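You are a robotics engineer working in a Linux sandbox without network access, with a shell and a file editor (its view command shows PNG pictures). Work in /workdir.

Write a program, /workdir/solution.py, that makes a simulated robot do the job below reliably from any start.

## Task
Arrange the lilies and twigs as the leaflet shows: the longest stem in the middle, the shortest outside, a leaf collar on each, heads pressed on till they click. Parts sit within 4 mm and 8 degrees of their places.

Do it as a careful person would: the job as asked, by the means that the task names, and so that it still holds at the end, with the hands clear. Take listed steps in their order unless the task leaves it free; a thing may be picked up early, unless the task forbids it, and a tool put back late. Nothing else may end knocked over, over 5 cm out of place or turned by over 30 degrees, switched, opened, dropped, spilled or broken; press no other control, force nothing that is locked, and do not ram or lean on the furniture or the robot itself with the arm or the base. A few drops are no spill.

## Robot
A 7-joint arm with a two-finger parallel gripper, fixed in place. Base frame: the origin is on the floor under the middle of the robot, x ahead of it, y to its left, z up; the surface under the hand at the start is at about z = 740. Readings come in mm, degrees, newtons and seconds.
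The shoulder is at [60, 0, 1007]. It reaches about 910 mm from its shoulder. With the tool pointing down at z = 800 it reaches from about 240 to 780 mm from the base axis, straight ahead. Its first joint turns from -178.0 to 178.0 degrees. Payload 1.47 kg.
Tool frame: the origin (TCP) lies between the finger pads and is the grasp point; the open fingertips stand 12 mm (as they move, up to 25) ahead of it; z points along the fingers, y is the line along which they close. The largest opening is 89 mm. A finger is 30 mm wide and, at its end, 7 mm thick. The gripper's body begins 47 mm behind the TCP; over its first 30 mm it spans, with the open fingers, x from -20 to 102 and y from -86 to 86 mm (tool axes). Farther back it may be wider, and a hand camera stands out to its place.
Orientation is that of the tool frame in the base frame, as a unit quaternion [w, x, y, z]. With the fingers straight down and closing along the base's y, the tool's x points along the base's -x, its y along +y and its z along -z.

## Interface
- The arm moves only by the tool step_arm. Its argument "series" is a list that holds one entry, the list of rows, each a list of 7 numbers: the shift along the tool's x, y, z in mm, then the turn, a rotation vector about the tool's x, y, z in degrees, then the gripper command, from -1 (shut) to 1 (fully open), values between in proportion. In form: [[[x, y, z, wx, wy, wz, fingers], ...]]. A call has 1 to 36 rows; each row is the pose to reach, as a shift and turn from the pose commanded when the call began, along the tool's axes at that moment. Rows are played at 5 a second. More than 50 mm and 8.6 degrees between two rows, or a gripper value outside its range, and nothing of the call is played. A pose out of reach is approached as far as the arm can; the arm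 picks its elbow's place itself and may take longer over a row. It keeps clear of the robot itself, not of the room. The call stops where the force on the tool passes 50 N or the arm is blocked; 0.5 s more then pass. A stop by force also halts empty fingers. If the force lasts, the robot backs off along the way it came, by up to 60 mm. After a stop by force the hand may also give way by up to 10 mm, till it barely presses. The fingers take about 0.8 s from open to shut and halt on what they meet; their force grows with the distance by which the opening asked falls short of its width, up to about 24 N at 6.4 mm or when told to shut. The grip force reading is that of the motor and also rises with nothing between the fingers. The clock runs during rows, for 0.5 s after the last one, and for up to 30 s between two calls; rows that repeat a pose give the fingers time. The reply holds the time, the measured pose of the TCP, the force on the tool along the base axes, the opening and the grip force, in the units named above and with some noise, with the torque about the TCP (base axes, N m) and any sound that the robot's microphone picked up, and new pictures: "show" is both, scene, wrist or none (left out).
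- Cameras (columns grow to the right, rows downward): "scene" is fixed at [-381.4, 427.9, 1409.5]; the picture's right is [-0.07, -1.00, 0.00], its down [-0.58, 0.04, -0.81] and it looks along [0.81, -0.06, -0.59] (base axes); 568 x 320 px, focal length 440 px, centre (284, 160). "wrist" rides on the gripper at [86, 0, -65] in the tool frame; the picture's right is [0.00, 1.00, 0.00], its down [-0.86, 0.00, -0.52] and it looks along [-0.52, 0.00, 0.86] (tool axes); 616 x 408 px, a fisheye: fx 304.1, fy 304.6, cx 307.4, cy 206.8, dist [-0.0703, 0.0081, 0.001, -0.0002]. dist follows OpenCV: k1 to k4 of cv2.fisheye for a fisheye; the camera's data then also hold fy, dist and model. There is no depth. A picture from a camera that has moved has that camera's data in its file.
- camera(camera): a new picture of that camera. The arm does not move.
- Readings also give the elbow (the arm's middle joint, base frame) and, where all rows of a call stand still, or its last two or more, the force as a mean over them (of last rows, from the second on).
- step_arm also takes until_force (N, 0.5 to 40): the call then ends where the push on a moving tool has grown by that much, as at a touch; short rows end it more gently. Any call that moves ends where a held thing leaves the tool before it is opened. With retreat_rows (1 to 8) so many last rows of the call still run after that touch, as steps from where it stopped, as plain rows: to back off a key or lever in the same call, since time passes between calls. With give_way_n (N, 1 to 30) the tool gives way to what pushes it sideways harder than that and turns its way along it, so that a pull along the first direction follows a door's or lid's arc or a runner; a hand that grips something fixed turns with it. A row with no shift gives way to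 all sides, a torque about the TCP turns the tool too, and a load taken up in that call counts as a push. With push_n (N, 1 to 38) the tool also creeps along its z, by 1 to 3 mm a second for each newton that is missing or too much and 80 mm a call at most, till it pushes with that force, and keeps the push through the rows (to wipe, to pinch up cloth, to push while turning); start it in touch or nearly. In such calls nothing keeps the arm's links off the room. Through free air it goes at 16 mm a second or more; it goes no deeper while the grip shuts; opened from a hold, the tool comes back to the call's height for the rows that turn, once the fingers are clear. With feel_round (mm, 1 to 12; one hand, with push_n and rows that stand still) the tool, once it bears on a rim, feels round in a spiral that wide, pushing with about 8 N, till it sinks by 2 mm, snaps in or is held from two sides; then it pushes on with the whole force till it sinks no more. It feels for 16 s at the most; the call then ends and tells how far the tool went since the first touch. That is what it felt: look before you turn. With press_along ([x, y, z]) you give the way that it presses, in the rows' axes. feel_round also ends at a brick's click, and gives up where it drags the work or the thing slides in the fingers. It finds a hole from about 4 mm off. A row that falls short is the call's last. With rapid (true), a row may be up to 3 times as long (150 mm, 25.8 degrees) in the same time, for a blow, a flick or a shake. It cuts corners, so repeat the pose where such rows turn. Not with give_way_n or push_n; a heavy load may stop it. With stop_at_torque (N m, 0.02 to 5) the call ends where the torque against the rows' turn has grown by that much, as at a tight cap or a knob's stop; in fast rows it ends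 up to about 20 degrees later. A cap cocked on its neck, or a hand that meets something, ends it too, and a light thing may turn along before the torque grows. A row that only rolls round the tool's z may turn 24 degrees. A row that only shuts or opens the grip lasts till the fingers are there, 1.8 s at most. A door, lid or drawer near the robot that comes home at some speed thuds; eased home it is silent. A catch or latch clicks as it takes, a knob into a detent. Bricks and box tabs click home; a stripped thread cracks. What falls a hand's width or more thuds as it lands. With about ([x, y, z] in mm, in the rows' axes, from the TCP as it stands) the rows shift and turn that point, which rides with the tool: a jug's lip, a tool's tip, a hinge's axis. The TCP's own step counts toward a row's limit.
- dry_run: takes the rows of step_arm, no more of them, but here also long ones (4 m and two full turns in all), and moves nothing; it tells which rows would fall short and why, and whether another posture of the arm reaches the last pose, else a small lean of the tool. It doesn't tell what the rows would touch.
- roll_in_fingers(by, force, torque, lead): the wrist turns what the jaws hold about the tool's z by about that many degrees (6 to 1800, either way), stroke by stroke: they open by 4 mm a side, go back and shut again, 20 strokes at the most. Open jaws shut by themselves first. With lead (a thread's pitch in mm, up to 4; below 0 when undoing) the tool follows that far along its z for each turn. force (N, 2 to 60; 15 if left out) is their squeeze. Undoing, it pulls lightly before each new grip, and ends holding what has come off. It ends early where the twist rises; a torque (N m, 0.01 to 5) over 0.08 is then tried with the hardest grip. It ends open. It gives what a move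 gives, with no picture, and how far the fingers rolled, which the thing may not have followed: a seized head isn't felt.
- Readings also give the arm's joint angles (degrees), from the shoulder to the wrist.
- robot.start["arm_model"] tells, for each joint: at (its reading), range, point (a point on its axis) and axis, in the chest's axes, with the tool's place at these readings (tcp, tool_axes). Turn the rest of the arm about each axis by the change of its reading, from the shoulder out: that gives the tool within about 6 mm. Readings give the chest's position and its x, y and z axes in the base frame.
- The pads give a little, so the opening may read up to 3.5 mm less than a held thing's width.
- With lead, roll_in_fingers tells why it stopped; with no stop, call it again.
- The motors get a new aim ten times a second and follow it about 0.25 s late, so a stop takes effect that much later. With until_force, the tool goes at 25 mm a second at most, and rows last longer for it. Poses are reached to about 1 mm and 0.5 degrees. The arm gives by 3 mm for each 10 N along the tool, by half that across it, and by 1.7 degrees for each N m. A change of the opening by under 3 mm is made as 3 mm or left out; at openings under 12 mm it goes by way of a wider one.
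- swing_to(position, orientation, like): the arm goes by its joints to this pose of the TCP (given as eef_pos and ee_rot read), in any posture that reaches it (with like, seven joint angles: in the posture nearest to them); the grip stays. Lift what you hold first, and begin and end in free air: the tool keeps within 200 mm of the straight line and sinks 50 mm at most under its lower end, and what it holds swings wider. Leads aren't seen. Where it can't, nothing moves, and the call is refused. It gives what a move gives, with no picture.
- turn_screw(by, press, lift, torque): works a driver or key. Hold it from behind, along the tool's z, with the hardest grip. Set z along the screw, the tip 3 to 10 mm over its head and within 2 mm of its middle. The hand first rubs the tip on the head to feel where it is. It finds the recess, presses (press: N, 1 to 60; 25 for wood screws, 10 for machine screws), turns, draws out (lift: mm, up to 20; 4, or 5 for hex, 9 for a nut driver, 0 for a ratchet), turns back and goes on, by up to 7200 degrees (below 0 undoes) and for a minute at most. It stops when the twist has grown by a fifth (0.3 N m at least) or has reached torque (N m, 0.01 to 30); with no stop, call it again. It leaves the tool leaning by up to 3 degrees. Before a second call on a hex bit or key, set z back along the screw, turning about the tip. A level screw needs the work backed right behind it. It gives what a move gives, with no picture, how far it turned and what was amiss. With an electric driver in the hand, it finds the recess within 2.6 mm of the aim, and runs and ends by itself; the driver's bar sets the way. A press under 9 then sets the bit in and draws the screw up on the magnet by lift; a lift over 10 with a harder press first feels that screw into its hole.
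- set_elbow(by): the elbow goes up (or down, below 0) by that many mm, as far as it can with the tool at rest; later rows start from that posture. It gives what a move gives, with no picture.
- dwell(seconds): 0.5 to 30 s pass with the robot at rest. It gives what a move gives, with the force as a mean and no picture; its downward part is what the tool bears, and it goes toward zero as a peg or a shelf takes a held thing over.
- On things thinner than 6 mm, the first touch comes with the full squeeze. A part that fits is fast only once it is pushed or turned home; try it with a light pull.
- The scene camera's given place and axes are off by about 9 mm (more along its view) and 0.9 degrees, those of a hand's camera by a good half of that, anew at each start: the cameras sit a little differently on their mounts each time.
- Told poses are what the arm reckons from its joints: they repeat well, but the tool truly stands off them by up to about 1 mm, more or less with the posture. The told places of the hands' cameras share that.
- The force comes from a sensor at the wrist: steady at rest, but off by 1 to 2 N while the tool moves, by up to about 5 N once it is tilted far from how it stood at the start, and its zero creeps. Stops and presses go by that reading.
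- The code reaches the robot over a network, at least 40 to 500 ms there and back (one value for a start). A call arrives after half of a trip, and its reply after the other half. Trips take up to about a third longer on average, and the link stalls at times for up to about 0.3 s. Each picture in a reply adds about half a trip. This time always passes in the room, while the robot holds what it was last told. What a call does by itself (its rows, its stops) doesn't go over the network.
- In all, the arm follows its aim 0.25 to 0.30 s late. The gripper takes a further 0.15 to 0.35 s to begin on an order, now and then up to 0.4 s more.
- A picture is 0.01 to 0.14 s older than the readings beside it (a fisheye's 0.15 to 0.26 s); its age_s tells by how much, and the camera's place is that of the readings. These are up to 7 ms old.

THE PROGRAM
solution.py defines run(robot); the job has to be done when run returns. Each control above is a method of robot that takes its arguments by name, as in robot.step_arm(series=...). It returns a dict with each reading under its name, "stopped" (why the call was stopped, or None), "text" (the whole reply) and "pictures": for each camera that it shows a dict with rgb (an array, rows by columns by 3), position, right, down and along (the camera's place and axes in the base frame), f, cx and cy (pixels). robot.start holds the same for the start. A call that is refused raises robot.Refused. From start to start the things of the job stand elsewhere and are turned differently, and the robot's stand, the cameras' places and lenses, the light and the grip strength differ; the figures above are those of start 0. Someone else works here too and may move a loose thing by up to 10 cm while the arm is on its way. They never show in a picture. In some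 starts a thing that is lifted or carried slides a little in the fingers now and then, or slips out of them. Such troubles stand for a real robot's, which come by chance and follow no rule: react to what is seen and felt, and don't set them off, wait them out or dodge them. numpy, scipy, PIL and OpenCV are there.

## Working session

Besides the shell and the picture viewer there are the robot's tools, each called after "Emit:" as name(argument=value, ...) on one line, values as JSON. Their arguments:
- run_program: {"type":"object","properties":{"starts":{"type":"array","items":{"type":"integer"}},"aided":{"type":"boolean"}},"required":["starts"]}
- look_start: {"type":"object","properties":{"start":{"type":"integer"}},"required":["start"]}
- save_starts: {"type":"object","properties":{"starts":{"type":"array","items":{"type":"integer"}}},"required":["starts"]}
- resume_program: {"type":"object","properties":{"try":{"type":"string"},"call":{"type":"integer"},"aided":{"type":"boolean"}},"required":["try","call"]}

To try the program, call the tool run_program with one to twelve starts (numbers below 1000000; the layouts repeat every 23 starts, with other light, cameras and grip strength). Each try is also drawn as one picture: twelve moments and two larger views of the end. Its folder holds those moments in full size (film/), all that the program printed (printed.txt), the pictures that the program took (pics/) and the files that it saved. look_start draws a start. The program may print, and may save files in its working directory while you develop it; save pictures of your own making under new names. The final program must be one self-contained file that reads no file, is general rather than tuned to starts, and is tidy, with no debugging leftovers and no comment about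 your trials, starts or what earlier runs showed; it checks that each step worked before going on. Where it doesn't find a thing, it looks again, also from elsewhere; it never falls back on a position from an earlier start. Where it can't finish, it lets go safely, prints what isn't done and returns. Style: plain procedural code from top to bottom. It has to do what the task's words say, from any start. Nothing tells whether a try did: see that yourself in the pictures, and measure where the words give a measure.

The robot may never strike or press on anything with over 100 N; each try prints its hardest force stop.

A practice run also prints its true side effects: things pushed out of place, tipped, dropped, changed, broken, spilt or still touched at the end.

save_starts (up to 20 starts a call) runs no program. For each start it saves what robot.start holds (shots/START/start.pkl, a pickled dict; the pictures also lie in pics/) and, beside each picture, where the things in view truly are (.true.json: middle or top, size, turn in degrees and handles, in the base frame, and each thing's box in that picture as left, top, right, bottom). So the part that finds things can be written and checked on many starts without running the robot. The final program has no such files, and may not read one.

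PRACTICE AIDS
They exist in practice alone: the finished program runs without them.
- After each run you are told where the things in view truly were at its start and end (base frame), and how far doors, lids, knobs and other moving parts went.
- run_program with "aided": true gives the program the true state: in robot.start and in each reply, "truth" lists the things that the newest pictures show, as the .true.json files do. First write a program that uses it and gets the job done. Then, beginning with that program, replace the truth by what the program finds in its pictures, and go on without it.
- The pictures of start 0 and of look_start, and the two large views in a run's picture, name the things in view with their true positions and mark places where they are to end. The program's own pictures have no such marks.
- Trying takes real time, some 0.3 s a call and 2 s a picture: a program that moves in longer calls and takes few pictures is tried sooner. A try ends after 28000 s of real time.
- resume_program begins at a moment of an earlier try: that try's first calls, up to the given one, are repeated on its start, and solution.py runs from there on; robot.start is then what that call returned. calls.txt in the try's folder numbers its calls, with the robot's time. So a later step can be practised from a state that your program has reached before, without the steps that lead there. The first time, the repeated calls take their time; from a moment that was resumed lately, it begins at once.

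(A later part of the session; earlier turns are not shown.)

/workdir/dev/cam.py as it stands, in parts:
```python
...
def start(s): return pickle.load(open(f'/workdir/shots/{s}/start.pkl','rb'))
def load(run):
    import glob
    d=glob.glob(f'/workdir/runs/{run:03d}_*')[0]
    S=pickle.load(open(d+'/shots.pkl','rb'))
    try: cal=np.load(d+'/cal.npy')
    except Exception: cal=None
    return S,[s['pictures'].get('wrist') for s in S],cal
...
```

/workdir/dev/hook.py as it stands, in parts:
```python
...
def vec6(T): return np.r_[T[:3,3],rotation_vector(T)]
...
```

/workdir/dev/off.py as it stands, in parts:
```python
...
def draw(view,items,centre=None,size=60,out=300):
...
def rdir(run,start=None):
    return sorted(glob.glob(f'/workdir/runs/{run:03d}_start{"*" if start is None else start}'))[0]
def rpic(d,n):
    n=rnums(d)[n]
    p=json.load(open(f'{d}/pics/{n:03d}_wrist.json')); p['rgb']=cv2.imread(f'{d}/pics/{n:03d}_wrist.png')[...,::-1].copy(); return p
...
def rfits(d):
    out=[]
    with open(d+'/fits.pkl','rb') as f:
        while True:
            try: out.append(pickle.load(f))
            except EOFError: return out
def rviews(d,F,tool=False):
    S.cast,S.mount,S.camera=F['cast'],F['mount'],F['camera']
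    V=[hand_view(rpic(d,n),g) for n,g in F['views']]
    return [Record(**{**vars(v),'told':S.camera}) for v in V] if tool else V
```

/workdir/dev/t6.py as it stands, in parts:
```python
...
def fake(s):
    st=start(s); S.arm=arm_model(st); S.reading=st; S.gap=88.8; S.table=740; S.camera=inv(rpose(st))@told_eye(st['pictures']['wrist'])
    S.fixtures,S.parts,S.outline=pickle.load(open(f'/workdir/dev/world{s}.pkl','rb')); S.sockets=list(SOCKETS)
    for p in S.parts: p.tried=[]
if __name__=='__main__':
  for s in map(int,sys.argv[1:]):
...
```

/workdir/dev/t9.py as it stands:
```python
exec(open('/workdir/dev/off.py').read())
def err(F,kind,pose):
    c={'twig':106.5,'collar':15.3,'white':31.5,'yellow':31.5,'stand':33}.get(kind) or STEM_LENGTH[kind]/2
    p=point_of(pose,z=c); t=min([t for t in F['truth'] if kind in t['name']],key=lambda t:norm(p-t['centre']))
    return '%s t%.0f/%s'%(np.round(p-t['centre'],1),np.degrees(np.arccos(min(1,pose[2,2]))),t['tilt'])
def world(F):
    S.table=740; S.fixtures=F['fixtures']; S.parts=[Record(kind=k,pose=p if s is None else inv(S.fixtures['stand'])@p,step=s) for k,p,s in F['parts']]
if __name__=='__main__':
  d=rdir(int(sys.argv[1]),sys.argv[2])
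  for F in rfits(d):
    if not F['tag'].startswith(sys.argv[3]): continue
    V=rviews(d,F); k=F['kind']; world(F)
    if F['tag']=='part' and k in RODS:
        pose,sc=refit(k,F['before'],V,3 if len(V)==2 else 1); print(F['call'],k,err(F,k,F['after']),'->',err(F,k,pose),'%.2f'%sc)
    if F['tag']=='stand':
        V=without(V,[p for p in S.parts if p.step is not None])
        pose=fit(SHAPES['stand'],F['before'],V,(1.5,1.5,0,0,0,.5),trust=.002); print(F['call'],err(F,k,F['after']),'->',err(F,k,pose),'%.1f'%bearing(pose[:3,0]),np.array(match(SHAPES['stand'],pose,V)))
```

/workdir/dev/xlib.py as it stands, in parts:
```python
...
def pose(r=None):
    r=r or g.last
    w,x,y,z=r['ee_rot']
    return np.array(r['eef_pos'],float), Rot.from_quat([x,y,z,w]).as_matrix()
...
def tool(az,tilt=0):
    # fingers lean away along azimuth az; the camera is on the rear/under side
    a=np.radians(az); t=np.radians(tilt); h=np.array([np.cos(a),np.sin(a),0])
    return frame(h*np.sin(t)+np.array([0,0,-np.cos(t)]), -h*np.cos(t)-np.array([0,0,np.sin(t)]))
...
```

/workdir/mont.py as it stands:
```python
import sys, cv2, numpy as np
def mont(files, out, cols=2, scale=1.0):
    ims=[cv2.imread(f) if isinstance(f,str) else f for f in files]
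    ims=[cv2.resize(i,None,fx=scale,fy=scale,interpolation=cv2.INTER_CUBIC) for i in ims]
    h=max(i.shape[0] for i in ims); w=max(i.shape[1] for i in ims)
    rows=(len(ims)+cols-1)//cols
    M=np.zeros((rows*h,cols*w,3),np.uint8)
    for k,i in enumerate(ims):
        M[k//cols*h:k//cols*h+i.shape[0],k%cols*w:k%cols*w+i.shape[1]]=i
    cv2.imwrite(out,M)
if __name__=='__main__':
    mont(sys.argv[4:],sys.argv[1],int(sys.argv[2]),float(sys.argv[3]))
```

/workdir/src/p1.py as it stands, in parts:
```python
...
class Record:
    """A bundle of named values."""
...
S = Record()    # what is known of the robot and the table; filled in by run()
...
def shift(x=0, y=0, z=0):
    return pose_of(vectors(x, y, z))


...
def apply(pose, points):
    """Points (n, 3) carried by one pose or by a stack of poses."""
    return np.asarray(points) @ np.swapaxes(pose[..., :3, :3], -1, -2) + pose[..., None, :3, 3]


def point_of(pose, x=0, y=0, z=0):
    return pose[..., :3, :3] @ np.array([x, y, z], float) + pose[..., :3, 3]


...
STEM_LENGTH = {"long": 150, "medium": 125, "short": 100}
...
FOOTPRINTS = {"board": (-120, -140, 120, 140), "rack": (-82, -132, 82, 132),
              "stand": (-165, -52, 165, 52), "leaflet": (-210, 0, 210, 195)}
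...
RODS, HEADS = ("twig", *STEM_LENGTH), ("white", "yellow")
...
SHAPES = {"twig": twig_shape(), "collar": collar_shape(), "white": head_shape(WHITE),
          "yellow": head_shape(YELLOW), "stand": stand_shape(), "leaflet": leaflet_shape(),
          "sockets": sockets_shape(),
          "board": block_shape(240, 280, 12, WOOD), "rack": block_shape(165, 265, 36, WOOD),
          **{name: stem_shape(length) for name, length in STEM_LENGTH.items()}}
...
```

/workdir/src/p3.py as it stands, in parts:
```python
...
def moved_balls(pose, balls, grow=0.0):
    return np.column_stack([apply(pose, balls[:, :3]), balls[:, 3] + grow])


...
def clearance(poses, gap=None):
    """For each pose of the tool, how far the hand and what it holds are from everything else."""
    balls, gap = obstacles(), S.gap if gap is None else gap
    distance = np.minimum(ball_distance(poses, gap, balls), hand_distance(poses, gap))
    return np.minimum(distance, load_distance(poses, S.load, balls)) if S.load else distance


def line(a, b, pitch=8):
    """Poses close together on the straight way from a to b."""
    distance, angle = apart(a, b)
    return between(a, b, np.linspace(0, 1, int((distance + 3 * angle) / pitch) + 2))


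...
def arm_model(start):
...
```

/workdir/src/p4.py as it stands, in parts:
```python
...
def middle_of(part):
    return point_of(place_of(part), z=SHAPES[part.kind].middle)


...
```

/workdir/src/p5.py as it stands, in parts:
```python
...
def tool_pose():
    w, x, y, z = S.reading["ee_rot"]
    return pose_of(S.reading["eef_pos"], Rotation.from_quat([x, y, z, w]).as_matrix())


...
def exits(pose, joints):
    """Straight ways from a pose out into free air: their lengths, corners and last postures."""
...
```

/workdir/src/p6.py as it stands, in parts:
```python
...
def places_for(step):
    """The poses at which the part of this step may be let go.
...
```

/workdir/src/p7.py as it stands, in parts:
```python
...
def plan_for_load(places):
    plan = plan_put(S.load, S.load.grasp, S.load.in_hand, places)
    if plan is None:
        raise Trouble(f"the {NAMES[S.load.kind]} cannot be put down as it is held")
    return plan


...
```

```bash
cd /workdir && W=140 ./lg 20 1 14 17 | grep -v "fit stand" | head -150
```

```text
=== step 14 ('white', 0, 0) call 379 t 1001 real 372
plan white [573.9 -354.3 753.9] n 2 (([61.5, -75. , 0. , 12. , 0. ]), (56.0), '29+8', ([-35.1, 35.7, 0.8, 87.3, 6.4, 56.6, 81.6]))
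plan white [562.7 -445.9 757.7] n 0 None
plan white [278.4 -534.3 767. ] n 16 (([61.5, -45. , 0. , 12. , 0. ]), (56.0), '18+8', ([-88. , 36.8, 1.2, 89.1, 33.1, 71.4, -90.2]))
 found collar True [304.4 -544.3 760. ] 0.34 [-0.3 -0.2 0.9]
 found collar False [304.4 -544.3 760. ] 0.90 [-0.7 0.3 -0.7]
 fit part white #383 p2 d [2.3 4. -0.2 -0.5 2.4 -4.3] score 0.80 ERR [-298.7 -185. 8.6] tilt 77/73 yaw -160/-60.0
plan white [277.7 -539. 764.2] n 13 (([61.5, -45. , 0. , 12. , 0. ]), (56.0), '23+8', ([-89.7, 43.1, 1.5, 80.8, 33.8, 78. , -88.7]))
 fit part white #386 p3 d [-0.5 0.1 -0. 0.1 0.4 -0.4] score 0.81 ERR [-298.6 -185.1 8.8] tilt 78/73 yaw -161/-60.0
plan white [277.8 -539.1 764.5] n 13 (([61.5, -45. , 0. , 12. , 0. ]), (56.0), '18+8', ([-89.9, 43.5, 1.5, 80.3, 34.1, 78.5, -88.7]))
gap 55.6 56.0 [-0.6 0.5 -0.3 -0.4 -0. -0.2]
 fit load white #391 p4 d [2.8 -1. -2. 1.2 2. 2. ] score 0.74 0.80 ERR [-296.9 -186.8 64.5] tilt 76/73 yaw -154/-60.0
 fit load white #398 p6 d [0.2 0.2 -0.2 -0.1 1.8 -0.4] score 0.47 0.47 ERR [-174.8 428.6 189.3] tilt 15/73 yaw -90/-60.0
 fit rod0 short #398 p6 d [-1. -0.1 0. 0. 2.9 0. ] score 0.74 0.30 ERR [0.2 1. 0.1] tilt 15/13 yaw 30/-54.0
 fit load white #400 p7 d [0.1 0. -0.2 -0.1 0.4 0.7] score 0.46 0.45 ERR [-139.5 410.9 163.8] tilt 15/73 yaw -87/-60.0
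 fit rod0 short #400 p7 d [0.8 0.5 0. 0.5 -0.7 0. ] score 0.70 0.35 ERR [0.8 2.2 0.1] tilt 14/13 yaw 30/-54.0
engage (0, 0) False height 11.2 of 12.5 [0.1, 0.1, 1.4]
engage (2, 0) False height 10.9 of 12.5 [0.2, 0.1, 1.1]
engage (-2, 0) False height -0.0 of 12.5 [0.5, -0.2, 1.6]
 call 409 None ['heard: snap']
press True True height -3.2 [0.5, 2.8, 16.5]
 fit rod0 short #413 p9 d [-0. 0.1 0. 1.1 -2.4 -0. ] score 0.80 0.09 ERR [0.4 0.5 0.5] tilt 12/13 yaw 31/-52.0
 fit placed white #413 p9 d [0.4 -0.1 -1.3 -0.9 -1.3 3.2] score 0.40 0.91 0.00 -1.26 ERR [-141.6 399.7 137.7] tilt 13/73 yaw -85/-60.0
=== step 15 ('white', 4, 0) call 413 t 1088 real 441
plan white [573.9 -354.3 753.9] n 2 (([61.5, -75. , 0. , 12. , 0. ]), (56.0), '29+11', ([-35.1, 35.7, 0.8, 87.3, 6.4, 56.6, 81.6]))
plan white [562.7 -445.9 757.7] n 0 None
gone white [573.9 -354.3 753.9]
 found white False [605.9 -286.3 758. ] 0.84 [0.5 0.8 0.3]
TROUBLE the white head has been moved
=== step 15 ('white', 4, 0) call 422 t 1113 real 454
plan white [562.7 -445.9 757.7] n 0 None
plan white [598.3 -302.4 753.8] n 1 (([61.5, -65. , 0. , 12. , 0. ]), (56.0), '28+10', ([-8.3, 41.5, -19.7, 80.4, 4.6, 63.4, 95.2]))
 fit part white #425 p13 d [0.1 0.7 -0.8 0.7 -0.8 -4.4] score 0.77 ERR [-0.5 0.1 -1.6] tilt 74/73 yaw 119/-60.0
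plan white [597.7 -303.1 754. ] n 0 None
TROUBLE the white head cannot be taken as it lies
=== step 15 ('white', 4, 0) call 426 t 1122 real 461
plan white [562.7 -445.9 757.7] n 0 None
plan white [597.7 -303.1 754. ] n 0 None
plan white [562.7 -445.9 757.7] n 4 (([61.5, -90. , 0. , 12. , 0. ]), (56.0), '48+28', ([-38.7, 45.1, -1.7, 73.9, -9.2, 54.9, -131.2]))
 found collar True [426.7 -569.9 748. ] 0.61 [-0. -0. 1.]
 fit part white #430 p15 d [7.2 -1. 2.7 -0.9 -5. 0.8] score 0.77 ERR [-34.1 -148.4 -1.6] tilt 74/73 yaw -21/-60.0
plan white [564.8 -449. 754. ] n 6 (([61.5, -75. , 0. , 12. , 0. ]), (56.0), '50+27', ([-43. , 56.1, -0.1, 52.4, -0.8, 71.5, -137.4]))
 fit part white #433 p16 d [-0.3 0.6 0.2 0.5 0.5 -0.1] score 0.72 ERR [-33.8 -148.6 -1.3] tilt 75/73 yaw -20/-60.0
plan white [565. -449.1 754.3] n 6 (([61.5, -75. , 0. , 12. , 0. ]), (56.0), '40+27', ([-43.2, 57.5, -0. , 49.8, -0.4, 73.2, -137.5]))
gap 55.9 56.0 [0.1 0.1 -0.1 0.4 0.1 0.2]
 fit load white #438 p17 d [-0.4 -0.5 -0.6 -0.2 -0.8 -0.1] score 0.78 0.79 ERR [-33.5 -148.1 53.3] tilt 76/73 yaw -19/-60.0
 fit load white #444 p18 d [-0.6 -0.4 0.6 0.4 1.1 1.2] score 0.81 0.78 ERR [-219.3 700. 43.9] tilt 72/73 yaw -70/-60.0
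plan white [597.7 -303.1 754. ] n 0 None
plan white [380.9 400.9 756. ] n 6 (([61.5, -65. , 0. , 12. , 0. ]), (56.0), '21+10', ([51.9, 5.7, 0.1, 134.6, -1.6, 31.2, 6.8]))
 fit part white #452 p20 d [0.4 -1. -2.6 -0.5 0.5 1.8] score 0.74 ERR [-217.8 703.6 -1.2] tilt 74/73 yaw -67/-60.0
plan white [382.2 402.7 754.3] n 6 (([61.5, -65. , 0. , 12. , 0. ]), (56.0), '24+10', ([51.7, 6.3, 0.8, 134.3, -4.4, 31. , 8.3]))
 fit part white #455 p21 d [-0. -0.1 -0. 0. 0. 0.1] score 0.71 ERR [-217.8 703.7 -1.3] tilt 74/73 yaw -67/-60.0
plan white [382.2 402.8 754.3] n 6 (([61.5, -65. , 0. , 12. , 0. ]), (56.0), '22+10', ([51.8, 6.3, 0.8, 134.3, -4.7, 30.9, 8.6]))
gap 55.9 56.0 [-0.4 0.3 0.1 0.2 -0.2 -0.1]
 fit load white #460 p22 d [-0.2 -0.8 -1.1 -1.4 -1.2 -1.3] score 0.78 0.75 ERR [-215.9 703.7 53.3] tilt 75/73 yaw -68/-60.0
 fit load white #466 p24 d [-0.6 0.4 -0.2 -0.6 1.9 -1. ] score 0.52 0.51 ERR [-132.7 18.8 193.4] tilt 15/73 yaw 91/-60.0
 fit rod4 short #466 p24 d [0.9 -1.5 0. -2.5 2. -0. ] score 0.64 0.02 ERR [0.6 1.1 -0.2] tilt 16/12 yaw -120/162.0
 fit load white #468 p25 d [-0.1 0. -0. 0. 0.4 -0.3] score 0.51 0.51 ERR [-160.2 31.2 162.2] tilt 16/73 yaw 92/-60.0
 fit rod4 short #468 p25 d [-0.7 0. -0. 0.2 -0.7 -0. ] score 0.67 0.06 ERR [1.1 1.9 0.1] tilt 15/12 yaw -120/162.0
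engage (0, 0) False height 12.0 of 12.5 [0.4, -0.6, 1.3]
engage (2, 0) False height 12.0 of 12.5 [0.6, -0.3, 0.2]
engage (-2, 0) False height 1.5 of 12.5 [0.1, -0.2, 2.0]
 call 477 None ['heard: snap']
press True True height -1.2 [0.2, -3.6, 17.1]
 fit rod4 short #481 p27 d [0.7 -0.8 -0. -0.5 -1.2 -0. ] score 0.86 0.05 ERR [0.1 1.4 0.2] tilt 14/13 yaw -119/165.0
 fit placed white #481 p27 d [0.9 0.5 -0.2 0.6 -0.7 0.5] score 0.38 0.42 0.00 -0.21 ERR [-157.7 41.3 138.1] tilt 15/73 yaw 92/-60.0
=== step 16 ('yellow', 1, 0) call 481 t 1261 real 551
plan yellow [298.3 -162.8 751.6] n 2 (([61.5, -75. , 0. , 12. , 0. ]), (56.0), '110+31', ([-32.1, -31.8, 0.3, 168.5, -0.7, 43. , 19.9]))
plan yellow [534.8 -592.5 752.8] n 0 None
 fit part yellow #487 p29 d [-0. 1. 0.3 -1.4 -2.1 -1.1] score 0.78 
plan yellow [297.7 -163.5 753.4] n 3 (([61.5, -75. , 0. , 12. , 0. ]), (56.0), '107+31', ([-33.2, -29.7, -0.7, 166. , 1.2, 45.4, 16.6]))
 fit part yellow #490 p30 d [0.1 0. 0. -0.1 -0.1 0.3] score 0.77 
plan yellow [297.6 -163.6 753.4] n 2 (([61.5, -75. , 0. , 12. , 0. ]), (56.0), '104+31', ([-33.1, -29.5, -0.5, 165.8, 1. , 45.5, 16.9]))
gap 55.9 56.0 [0.1 -0. -0.7 -0.2 0.1 -0.1]
 fit load yellow #495 p31 d [-0.8 -0.9 0.7 -0.2 -0.6 1.8] score 0.75 0.74 
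 fit load yellow #499 p33 d [-1.9 -0.2 -0.6 0.6 -0.6 -1.3] score 0.77 0.77 
 fit rod1 medium #499 p33 d [-0.1 -1.5 0. -0.9 1.1 -0. ] score 0.81 0.07 ERR [-0.1 -0.7 0.3] tilt 6/8 yaw -88/-169.0
 fit load yellow #501 p34 d [-0.8 0.1 0.1 -0.3 -0.9 -0.1] score 0.78 0.78 
 fit rod1 medium #501 p34 d [0.1 -0.4 0. 0.2 -0.8 0. ] score 0.63 0.14 ERR [-0.7 0. 0.2] tilt 7/8 yaw -88/-169.0
engage (0, 0) False height 12.2 of 12.5 [0.4, -0.3, 1.5]
engage (2, 0) False height 12.4 of 12.5 [0.2, -0.1, 1.4]
engage (-2, 0) False height 2.1 of 12.5 [0.1, -0.2, 1.9]
 call 510 None ['heard: snap']
press True True height -0.7 [-0.3, 1.5, 17.9]
 fit rod1 medium #514 p36 d [0.3 0.2 0. -1.4 -2.4 -0. ] score 0.88 0.22 ERR [0.6 2.2 -0.1] tilt 9/8 yaw -88/-168.0
 fit placed yellow #514 p36 d [-1.2 0.3 0.3 -1.8 -2.5 -0.5] score 0.77 0.78 0.00 0.26 
=== step 17 ('yellow', 3, 0) call 514 t 1337 real 603
plan yellow [534.8 -592.5 752.8] n 0 None
plan yellow [534.8 -592.5 752.8] n 2 (([9., -45., -9., 17., 1.]), (13.6), '113+33', ([-61.6, 49.4, 8.8, 76.4, 24.6, 33.4, -64.2]))
 fit part yellow #521 p38 d [1. 2.1 -1.6 1.3 -0.8 2. ] score 0.80 
plan yellow [536.1 -594.3 752.6] n 0 None
TROUBLE the yellow head cannot be taken as it lies
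=== step 17 ('yellow', 3, 0) call 522 t 1358 real 612
plan yellow [536.1 -594.3 752.6] n 0 None
plan yellow [536.1 -594.3 752.6] n 0 None
TROUBLE no yellow head can be taken
=== step 17 ('yellow', 3, 0) call 523 t 1361 real 613
plan yellow [536.1 -594.3 752.6] n 0 None
plan yellow [536.1 -594.3 752.6] n 0 None
TROUBLE no yellow head can be taken
=== step 17 ('yellow', 3, 0) call 524 t 1364 real 614
plan yellow [536.1 -594.3 752.6] n 0 None
plan yellow [536.1 -594.3 752.6] n 0 None
TROUBLE no yellow head can be taken
=== step 17 ('yellow', 3, 0) call 525 t 1366 real 614
plan yellow [536.1 -594.3 752.6] n 0 None
plan yellow [536.1 -594.3 752.6] n 0 None
TROUBLE no yellow head can be taken
=== step 17 ('yellow', 3, 0) call 526 t 1369 real 615
plan yellow [536.1 -594.3 752.6] n 0 None
plan yellow [536.1 -594.3 752.6] n 0 None
TROUBLE no yellow head can be taken
=== step 17 ('yellow', 3, 0) call 527 t 1372 real 616
plan yellow [536.1 -594.3 752.6] n 0 None
plan yellow [536.1 -594.3 752.6] n 0 None
TROUBLE no yellow head can be taken
```

View /workdir/runs/020_start1/film.png

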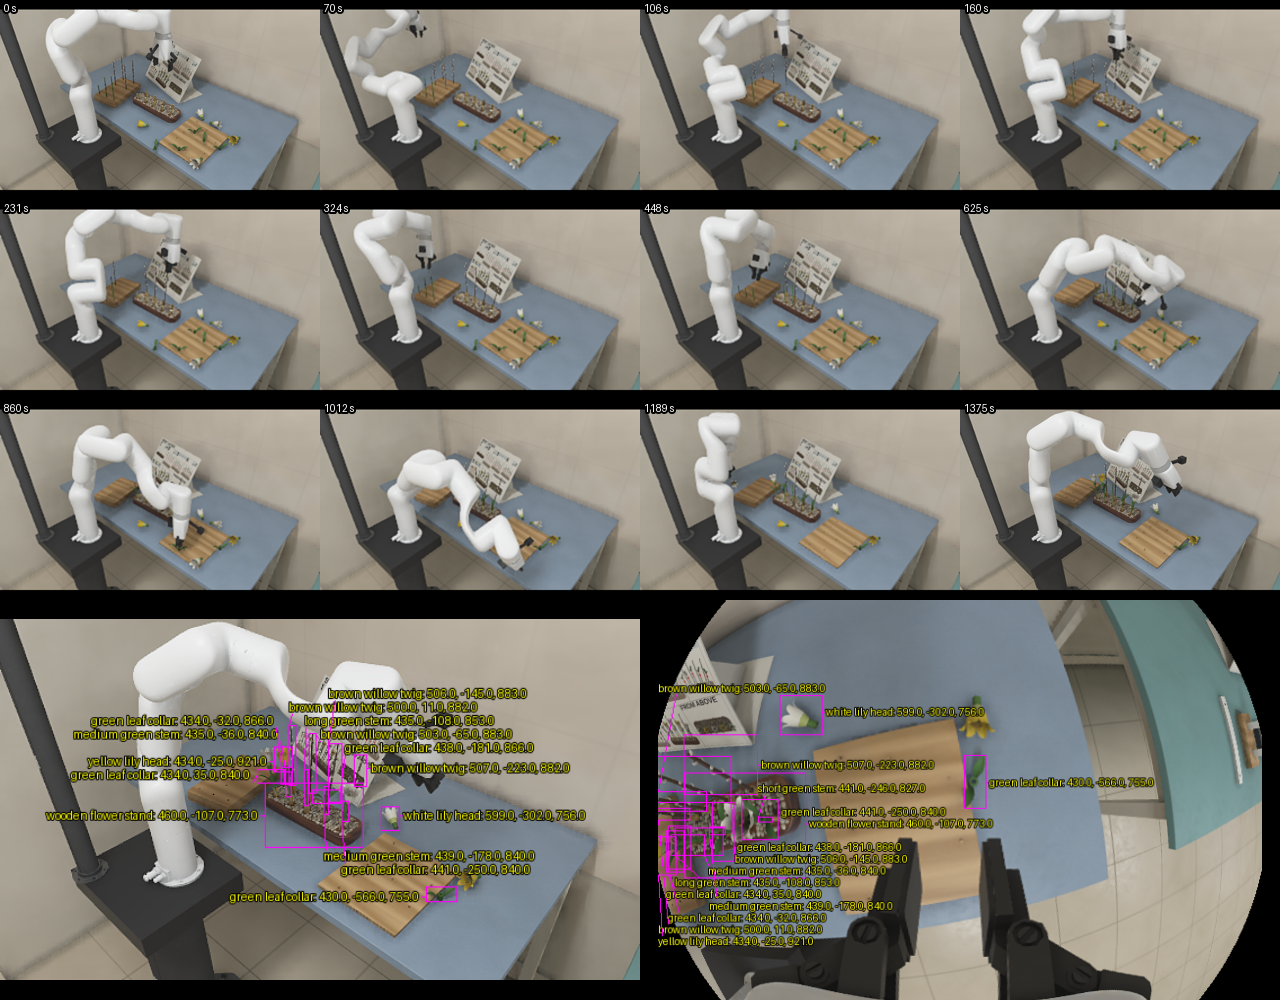

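```bash
cd /workdir && cat > dev/top.py <<'E'
exec(open('/workdir/dev/t6.py').read().split("if __name__")[0])
def top(s,W=260,span=620):
    P=[p for p in S.parts if p.kind not in RODS and p.step is None]
    c=np.array([middle_of(p) for p in P]); c=(c.max(0)+c.min(0))/2; k=W/span
    im=np.full((W,W,3),60,np.uint8)
    px=lambda p:np.round(np.stack([W/2-(p[...,1]-c[1])*k,W/2-(p[...,0]-c[0])*k],-1)).astype(np.int32)
    cv2.fillConvexPoly(im,px(S.outline),(170,130,100))
    for n,T in S.fixtures.items():
        x0,y0,x1,y1=FOOTPRINTS[n]; cv2.fillConvexPoly(im,px(apply(T,[[x0,y0,0],[x1,y0,0],[x1,y1,0],[x0,y1,0]])),{'board':(90,150,190),'leaflet':(220,220,220),'stand':(40,50,100),'rack':(60,110,150)}[n])
    for r in (300,720): cv2.circle(im,tuple(map(int,px(np.array([60.,0])))),int(r*k),(0,0,0),1)
    for p in P:
        col={'white':(255,255,255),'yellow':(0,230,255),'collar':(0,130,0) if p.pose[2,2]>.9 else (0,0,255)}[p.kind]
        for b in moved_balls(p.pose,SHAPES[p.kind].balls): cv2.circle(im,tuple(map(int,px(b))),max(1,int(b[3]*k)),col,-1)
    cv2.putText(im,str(s),(4,18),0,.6,(255,0,255),2); return im
if __name__=='__main__':
    ims=[]
    for s in range(23):
        fake(s); ims.append(top(s))
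    ims.append(ims[0]*0)
    cv2.imwrite('v/top.png',np.vstack([np.hstack(ims[i:i+6]) for i in range(0,24,6)]))
E
OMP_NUM_THREADS=1 python dev/top.py
```

```text
(no output)
```

View /workdir/v/top.png

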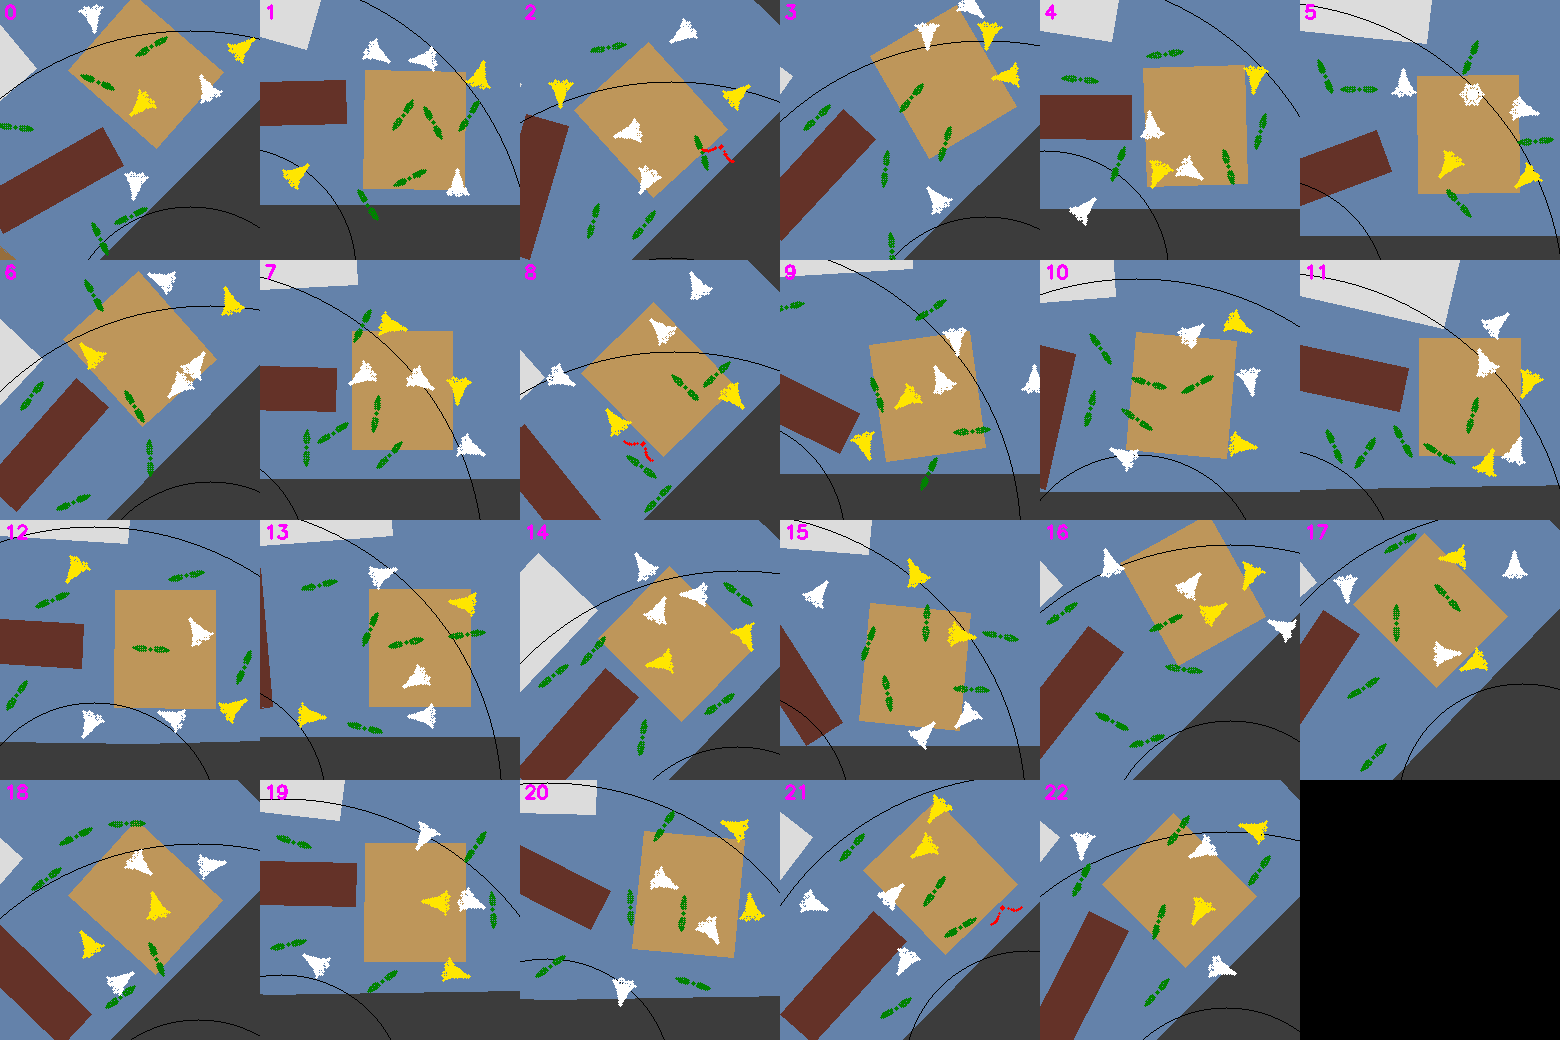

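```bash
cd /workdir && W=150 ./lg 19 0 9 14 | grep -E "===|gap|TROUBLE|engage|placed" -B1 | grep -v "^--" | grep -v "fit rod" | tail -32; cat dev/xlib.py | head -60
```

```text
=== step 11 ('collar', 1, 115) call 293
plan collar [654.8 219.9 765.3] n 17 (([4.8, 30. , -8. , 24.4, 0. ]), (14.0), '41+35', ([15.3, 26.4, -3.7, 108.6, 47.2, 36.6, -92. ]))
gap 14.4 14.0 [-0.1 0.6 -0.1 0.1 0.1 -0.3]
engage (0, 0) True height -0.4 of 52.0 [-0.4, -0.5, 3.2]
 fit placed collar #319 p123 d [0.4 -0.6 -0.6 -0.1 0.2 0.3] score 0.68 0.85 0.22 -0.64 ERR [0.3 -1.1 -0.8] tilt 7/7 yaw 55/55.0
=== step 12 ('collar', 3, 65) call 319
plan collar [336. 142. 752.7] n 44 (([4.8, -15. , 1.5, 24.4, 1. ]), (14.0), '67+40', ([34.7, 0.3, 2.9, 138.7, -12.9, 59.7, -71.6]))
gap 14.0 14.0 [-0.4 1. -2.6 -0.2 -0.1 0.2]
engage (0, 0) False height 2.0 of 52.0 [-1.2, -0.1, 1.0]
 fit placed collar #343 p132 d [-0.5 0.8 1.5 0.4 -0.7 -2.5] score 0.70 0.69 -2.61 1.53 ERR [-0.2 0.6 1.2] tilt 7/7 yaw -177/3.0
=== step 13 ('collar', 2, 80) call 343
plan collar [547.3 415.9 752.5] n 2 (([4.8, 45. , -10.1, 24.4, 3. ]), (14.0), '113+52', ([-29.7, 77.6, 71.4, 91.5, -21.9, 49.5, -42.7]))
gap 0.0 14.0 [0.1 0.3 0.2 -0.1 -0.3 -0. ]
TROUBLE the fingers did not close on the leaf collar as planned
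=== step 13 ('collar', 2, 80) call 358
 found collar False [522.3 405.9 748. ] 0.81 [-1. -0.2 0. ]
TROUBLE the leaf collar has been moved
=== step 13 ('collar', 2, 80) call 365
plan collar [524.7 422.4 747.8] n 0 None
TROUBLE no leaf collar can be taken
=== step 13 ('collar', 2, 80) call 366
plan collar [524.7 422.4 747.8] n 0 None
TROUBLE no leaf collar can be taken
=== step 13 ('collar', 2, 80) call 367
plan collar [524.7 422.4 747.8] n 0 None
TROUBLE no leaf collar can be taken
=== step 13 ('collar', 2, 80) call 368
plan collar [524.7 422.4 747.8] n 0 None
TROUBLE no leaf collar can be taken
=== step 13 ('collar', 2, 80) call 369
plan collar [524.7 422.4 747.8] n 0 None
TROUBLE no leaf collar can be taken
import numpy as np, pickle, time
from scipy.spatial.transform import Rotation as Rot
np.set_printoptions(precision=2, suppress=True, linewidth=150)
class G: pass
g=G()
def unit(v):
    v=np.asarray(v,float); return v/np.linalg.norm(v)
def pose(r=None):
    r=r or g.last
    w,x,y,z=r['ee_rot']
    return np.array(r['eef_pos'],float), Rot.from_quat([x,y,z,w]).as_matrix()
def init(robot):
    g.robot=robot; g.last=robot.start; g.grip=1.0; g.shots=[]; g.cmd=pose()
def frame(z,x):
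    z=unit(z); x=np.asarray(x,float); x=unit(x-z*(x@z)); return np.column_stack([x,np.cross(z,x),z])
def tool(az,tilt=0):
    # fingers lean away along azimuth az; the camera is on the rear/under side
    a=np.radians(az); t=np.radians(tilt); h=np.array([np.cos(a),np.sin(a),0])
    return frame(h*np.sin(t)+np.array([0,0,-np.cos(t)]), -h*np.cos(t)-np.array([0,0,np.sin(t)]))
def toolup(az,tilt=0):
    R=tool(az,tilt); return R@np.diag([-1,-1,1])
def rows(p,R,grip,step=40,turn=8,hold=0):
    p0,R0=g.cmd
    d=R0.T@(np.asarray(p)-p0); w=Rot.from_matrix(R0.T@R).as_rotvec(degrees=True)
    n=int(max(1,np.ceil(np.linalg.norm(d)/step),np.ceil(np.linalg.norm(w)/turn)))
    return [[*map(float,d*k/n),*map(float,w*k/n),float(grip)] for k in list(range(1,n+1))+[n]*hold]
def move(p,R=None,grip=None,show=None,step=40,turn=8,hold=0,**kw):
    if R is None: R=g.cmd[1]
    if grip is not None: g.grip=grip
    while True:
        rs=rows(p,R,g.grip,step,turn,hold)
        a=dict(series=[rs[:36]],**kw)
        if show and len(rs)<=36: a['show']=show
        g.last=g.robot.step_arm(**a)
        r=rs[:36][-1]; g.cmd=(g.cmd[0]+g.cmd[1]@r[:3],g.cmd[1]@Rot.from_rotvec(r[3:6],degrees=True).as_matrix())
        if g.last['stopped']: g.cmd=pose()
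        if len(rs)<=36 or g.last['stopped']: break
    e=np.linalg.norm(pose()[0]-p)
    if g.last['stopped'] or e>8: print('MOVE',np.array(p),'err',e,g.last['stopped'])
    if show: g.shots.append({k:v for k,v in g.last.items()})
    return g.last
def swing(p,R,like=None):
    x,y,z,w=Rot.from_matrix(R).as_quat()
    kw={} if like is None else dict(like=[float(v) for v in like])
    g.last=g.robot.swing_to(position=[float(v) for v in p],orientation=[float(w),float(x),float(y),float(z)],**kw)
    g.cmd=pose()
    return g.last
def snap(cam='wrist'):
    r=g.robot.camera(camera=cam)
    d=dict(g.last); d.update(r); g.shots.append(d); return r
CAM=np.array([86,0,-65.]); ALONG=unit([-0.5184,0,0.8552])
def view(target,dist,R):
    return np.asarray(target,float)-R@(CAM+ALONG*dist)
def save(name='shots.pkl'):
    pickle.dump(g.shots,open(name,'wb'))
def ap(mm): return mm/88.8*2-1
def best_q(p,R,near=None):
    az=np.degrees(np.arctan2(p[1],p[0])); seeds=[]
    for q3 in (0,-40,40):
        for q5,q6 in ((0,70),(90,70),(-90,70),(0,-20),(170,40),(-170,40)):
```

```bash
cd /workdir && cat > dev/sv.py <<'E'
# sv.py run start call:tag[:size[:nviews]] -> v/sf.png with load and rods overlaid
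exec(open('/workdir/dev/t9.py').read().split("if __name__")[0])
d=rdir(int(sys.argv[1]),sys.argv[2]); FS=rfits(d); ims=[]
for a in sys.argv[3:]:
    c,tag,*rest=a.split(':'); F=[f for f in FS if f['call']==int(c) and f['tag'].startswith(tag)][0]
    L=[f for f in FS if f['call']==int(c) and f['tag']=='load']
    V=rviews(d,F); size=float(rest[0]) if rest else 60
    for v in V[-int(rest[1]) if len(rest)>1 else -3:]:
        items=[(F['kind'],F['after'])]+[(l['kind'],v.tool@l['after']) for l in L]
        ims.append(draw(v,items,point_of(F['after'],z=STEM_LENGTH.get(F['kind'],30)),size,400))
while len(ims)%3 and len(ims)>3: ims.append(ims[0]*0)
cv2.imwrite('/workdir/v/sf.png',np.vstack([np.hstack(ims[i:i+3]) for i in range(0,len(ims),3)]))
E
sed -i 's/^def rpic(d,n):/def rpic(d,n):/' dev/off.py; ls runs/020_start1/pics | head -5; ls runs/020_start1/pics | wc -l; OMP_NUM_THREADS=1 python dev/sv.py 20 1 400:rod:70 468:rod:70 501:rod:70
```

```text
430_wrist.json
430_wrist.png
434_wrist.json
434_wrist.png
435_wrist.json
78
```

View /workdir/v/sf.png

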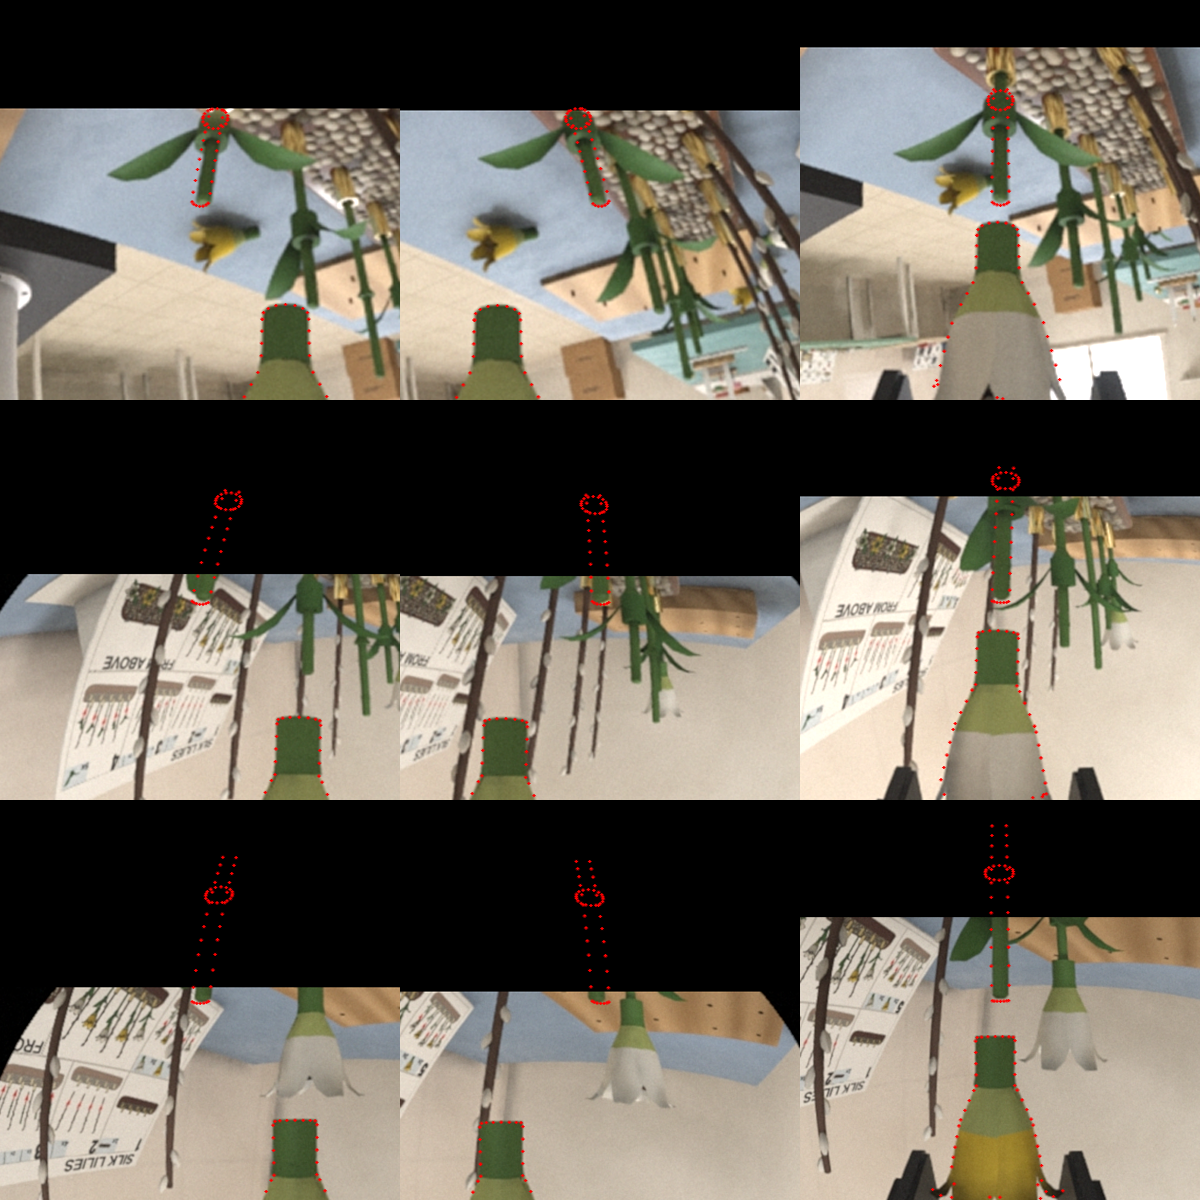

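```bash
cd /workdir && cat > dev/t13.py <<'E'
exec(open('/workdir/dev/t9.py').read().split("if __name__")[0])
from cam import start
import re
d=rdir(19,1); F=[f for f in rfits(d) if f['call']==342][-1]; world(F)
S.outline=pickle.load(open(d+'/world.pkl','rb'))[2]; S.arm=arm_model(start(1)); S.gap=13.9
line_=[l for l in open(d+'/replies.txt') if l.startswith('342 ')][0]; q=np.array(re.findall(r'\[([^\]]*)\]',line_)[2].split(),float)
x,y,z,w=Rotation.from_matrix(F['tool'][:3,:3]).as_quat(); S.reading={'ee_rot':[w,x,y,z],'eef_pos':F['tool'][:3,3],'joint angles':q}
S.load=Record(kind='collar',in_hand=F['in_hand'],grasp=Record(width=14,opening=25))
plan=plan_for_load(places_for(12)); print(q,plan.joints,plan.entry,vec6(inv(F['tool'])@plan.hover),clearance(np.array([F['tool'],plan.hover])))
print([e[0] for e in exits(tool_pose(),q)],[e[0] for e in exits(plan.hover,plan.joints)])
print(clearance(line(tool_pose(),plan.hover)))
for p in (F['tool'],plan.hover): print(clearance(line(p,shift(z=100)@p)), clearance(line(p,p@shift(z=-100))))
E
OMP_NUM_THREADS=1 python dev/t13.py
```

```text
[-11.  -6. -18. 122.   4.  67. 173.] [  59.     41.78 -106.44  118.92   43.5    84.53  140.69] 52 [-0.96 -0.28 -0.71  0.23 -0.25 -0.36] [40.39 39.56]
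[] [0, 40, 90, 150, 220, 300, 68.0, 153.0, 255.0, 374.0, 510.0, 50, 90, 140, 200, 270, 118.0, 203.0, 305.0, 424.0, 560.0]
[40.39 39.56]
[40.39 42.25 45.   45.   45.   45.   45.   45.   45.   45.   45.   45.   45.   45.  ] [40.39 41.72 44.2  45.   45.   45.   45.   45.   45.   45.   45.   45.   45.   45.  ]
[39.56 41.58 44.69 45.   45.   45.   45.   45.   45.   45.   45.   45.   45.   45.  ] [39.56 41.1  43.77 45.   45.   45.   45.   45.   45.   45.   45.   45.   45.   45.  ]
```

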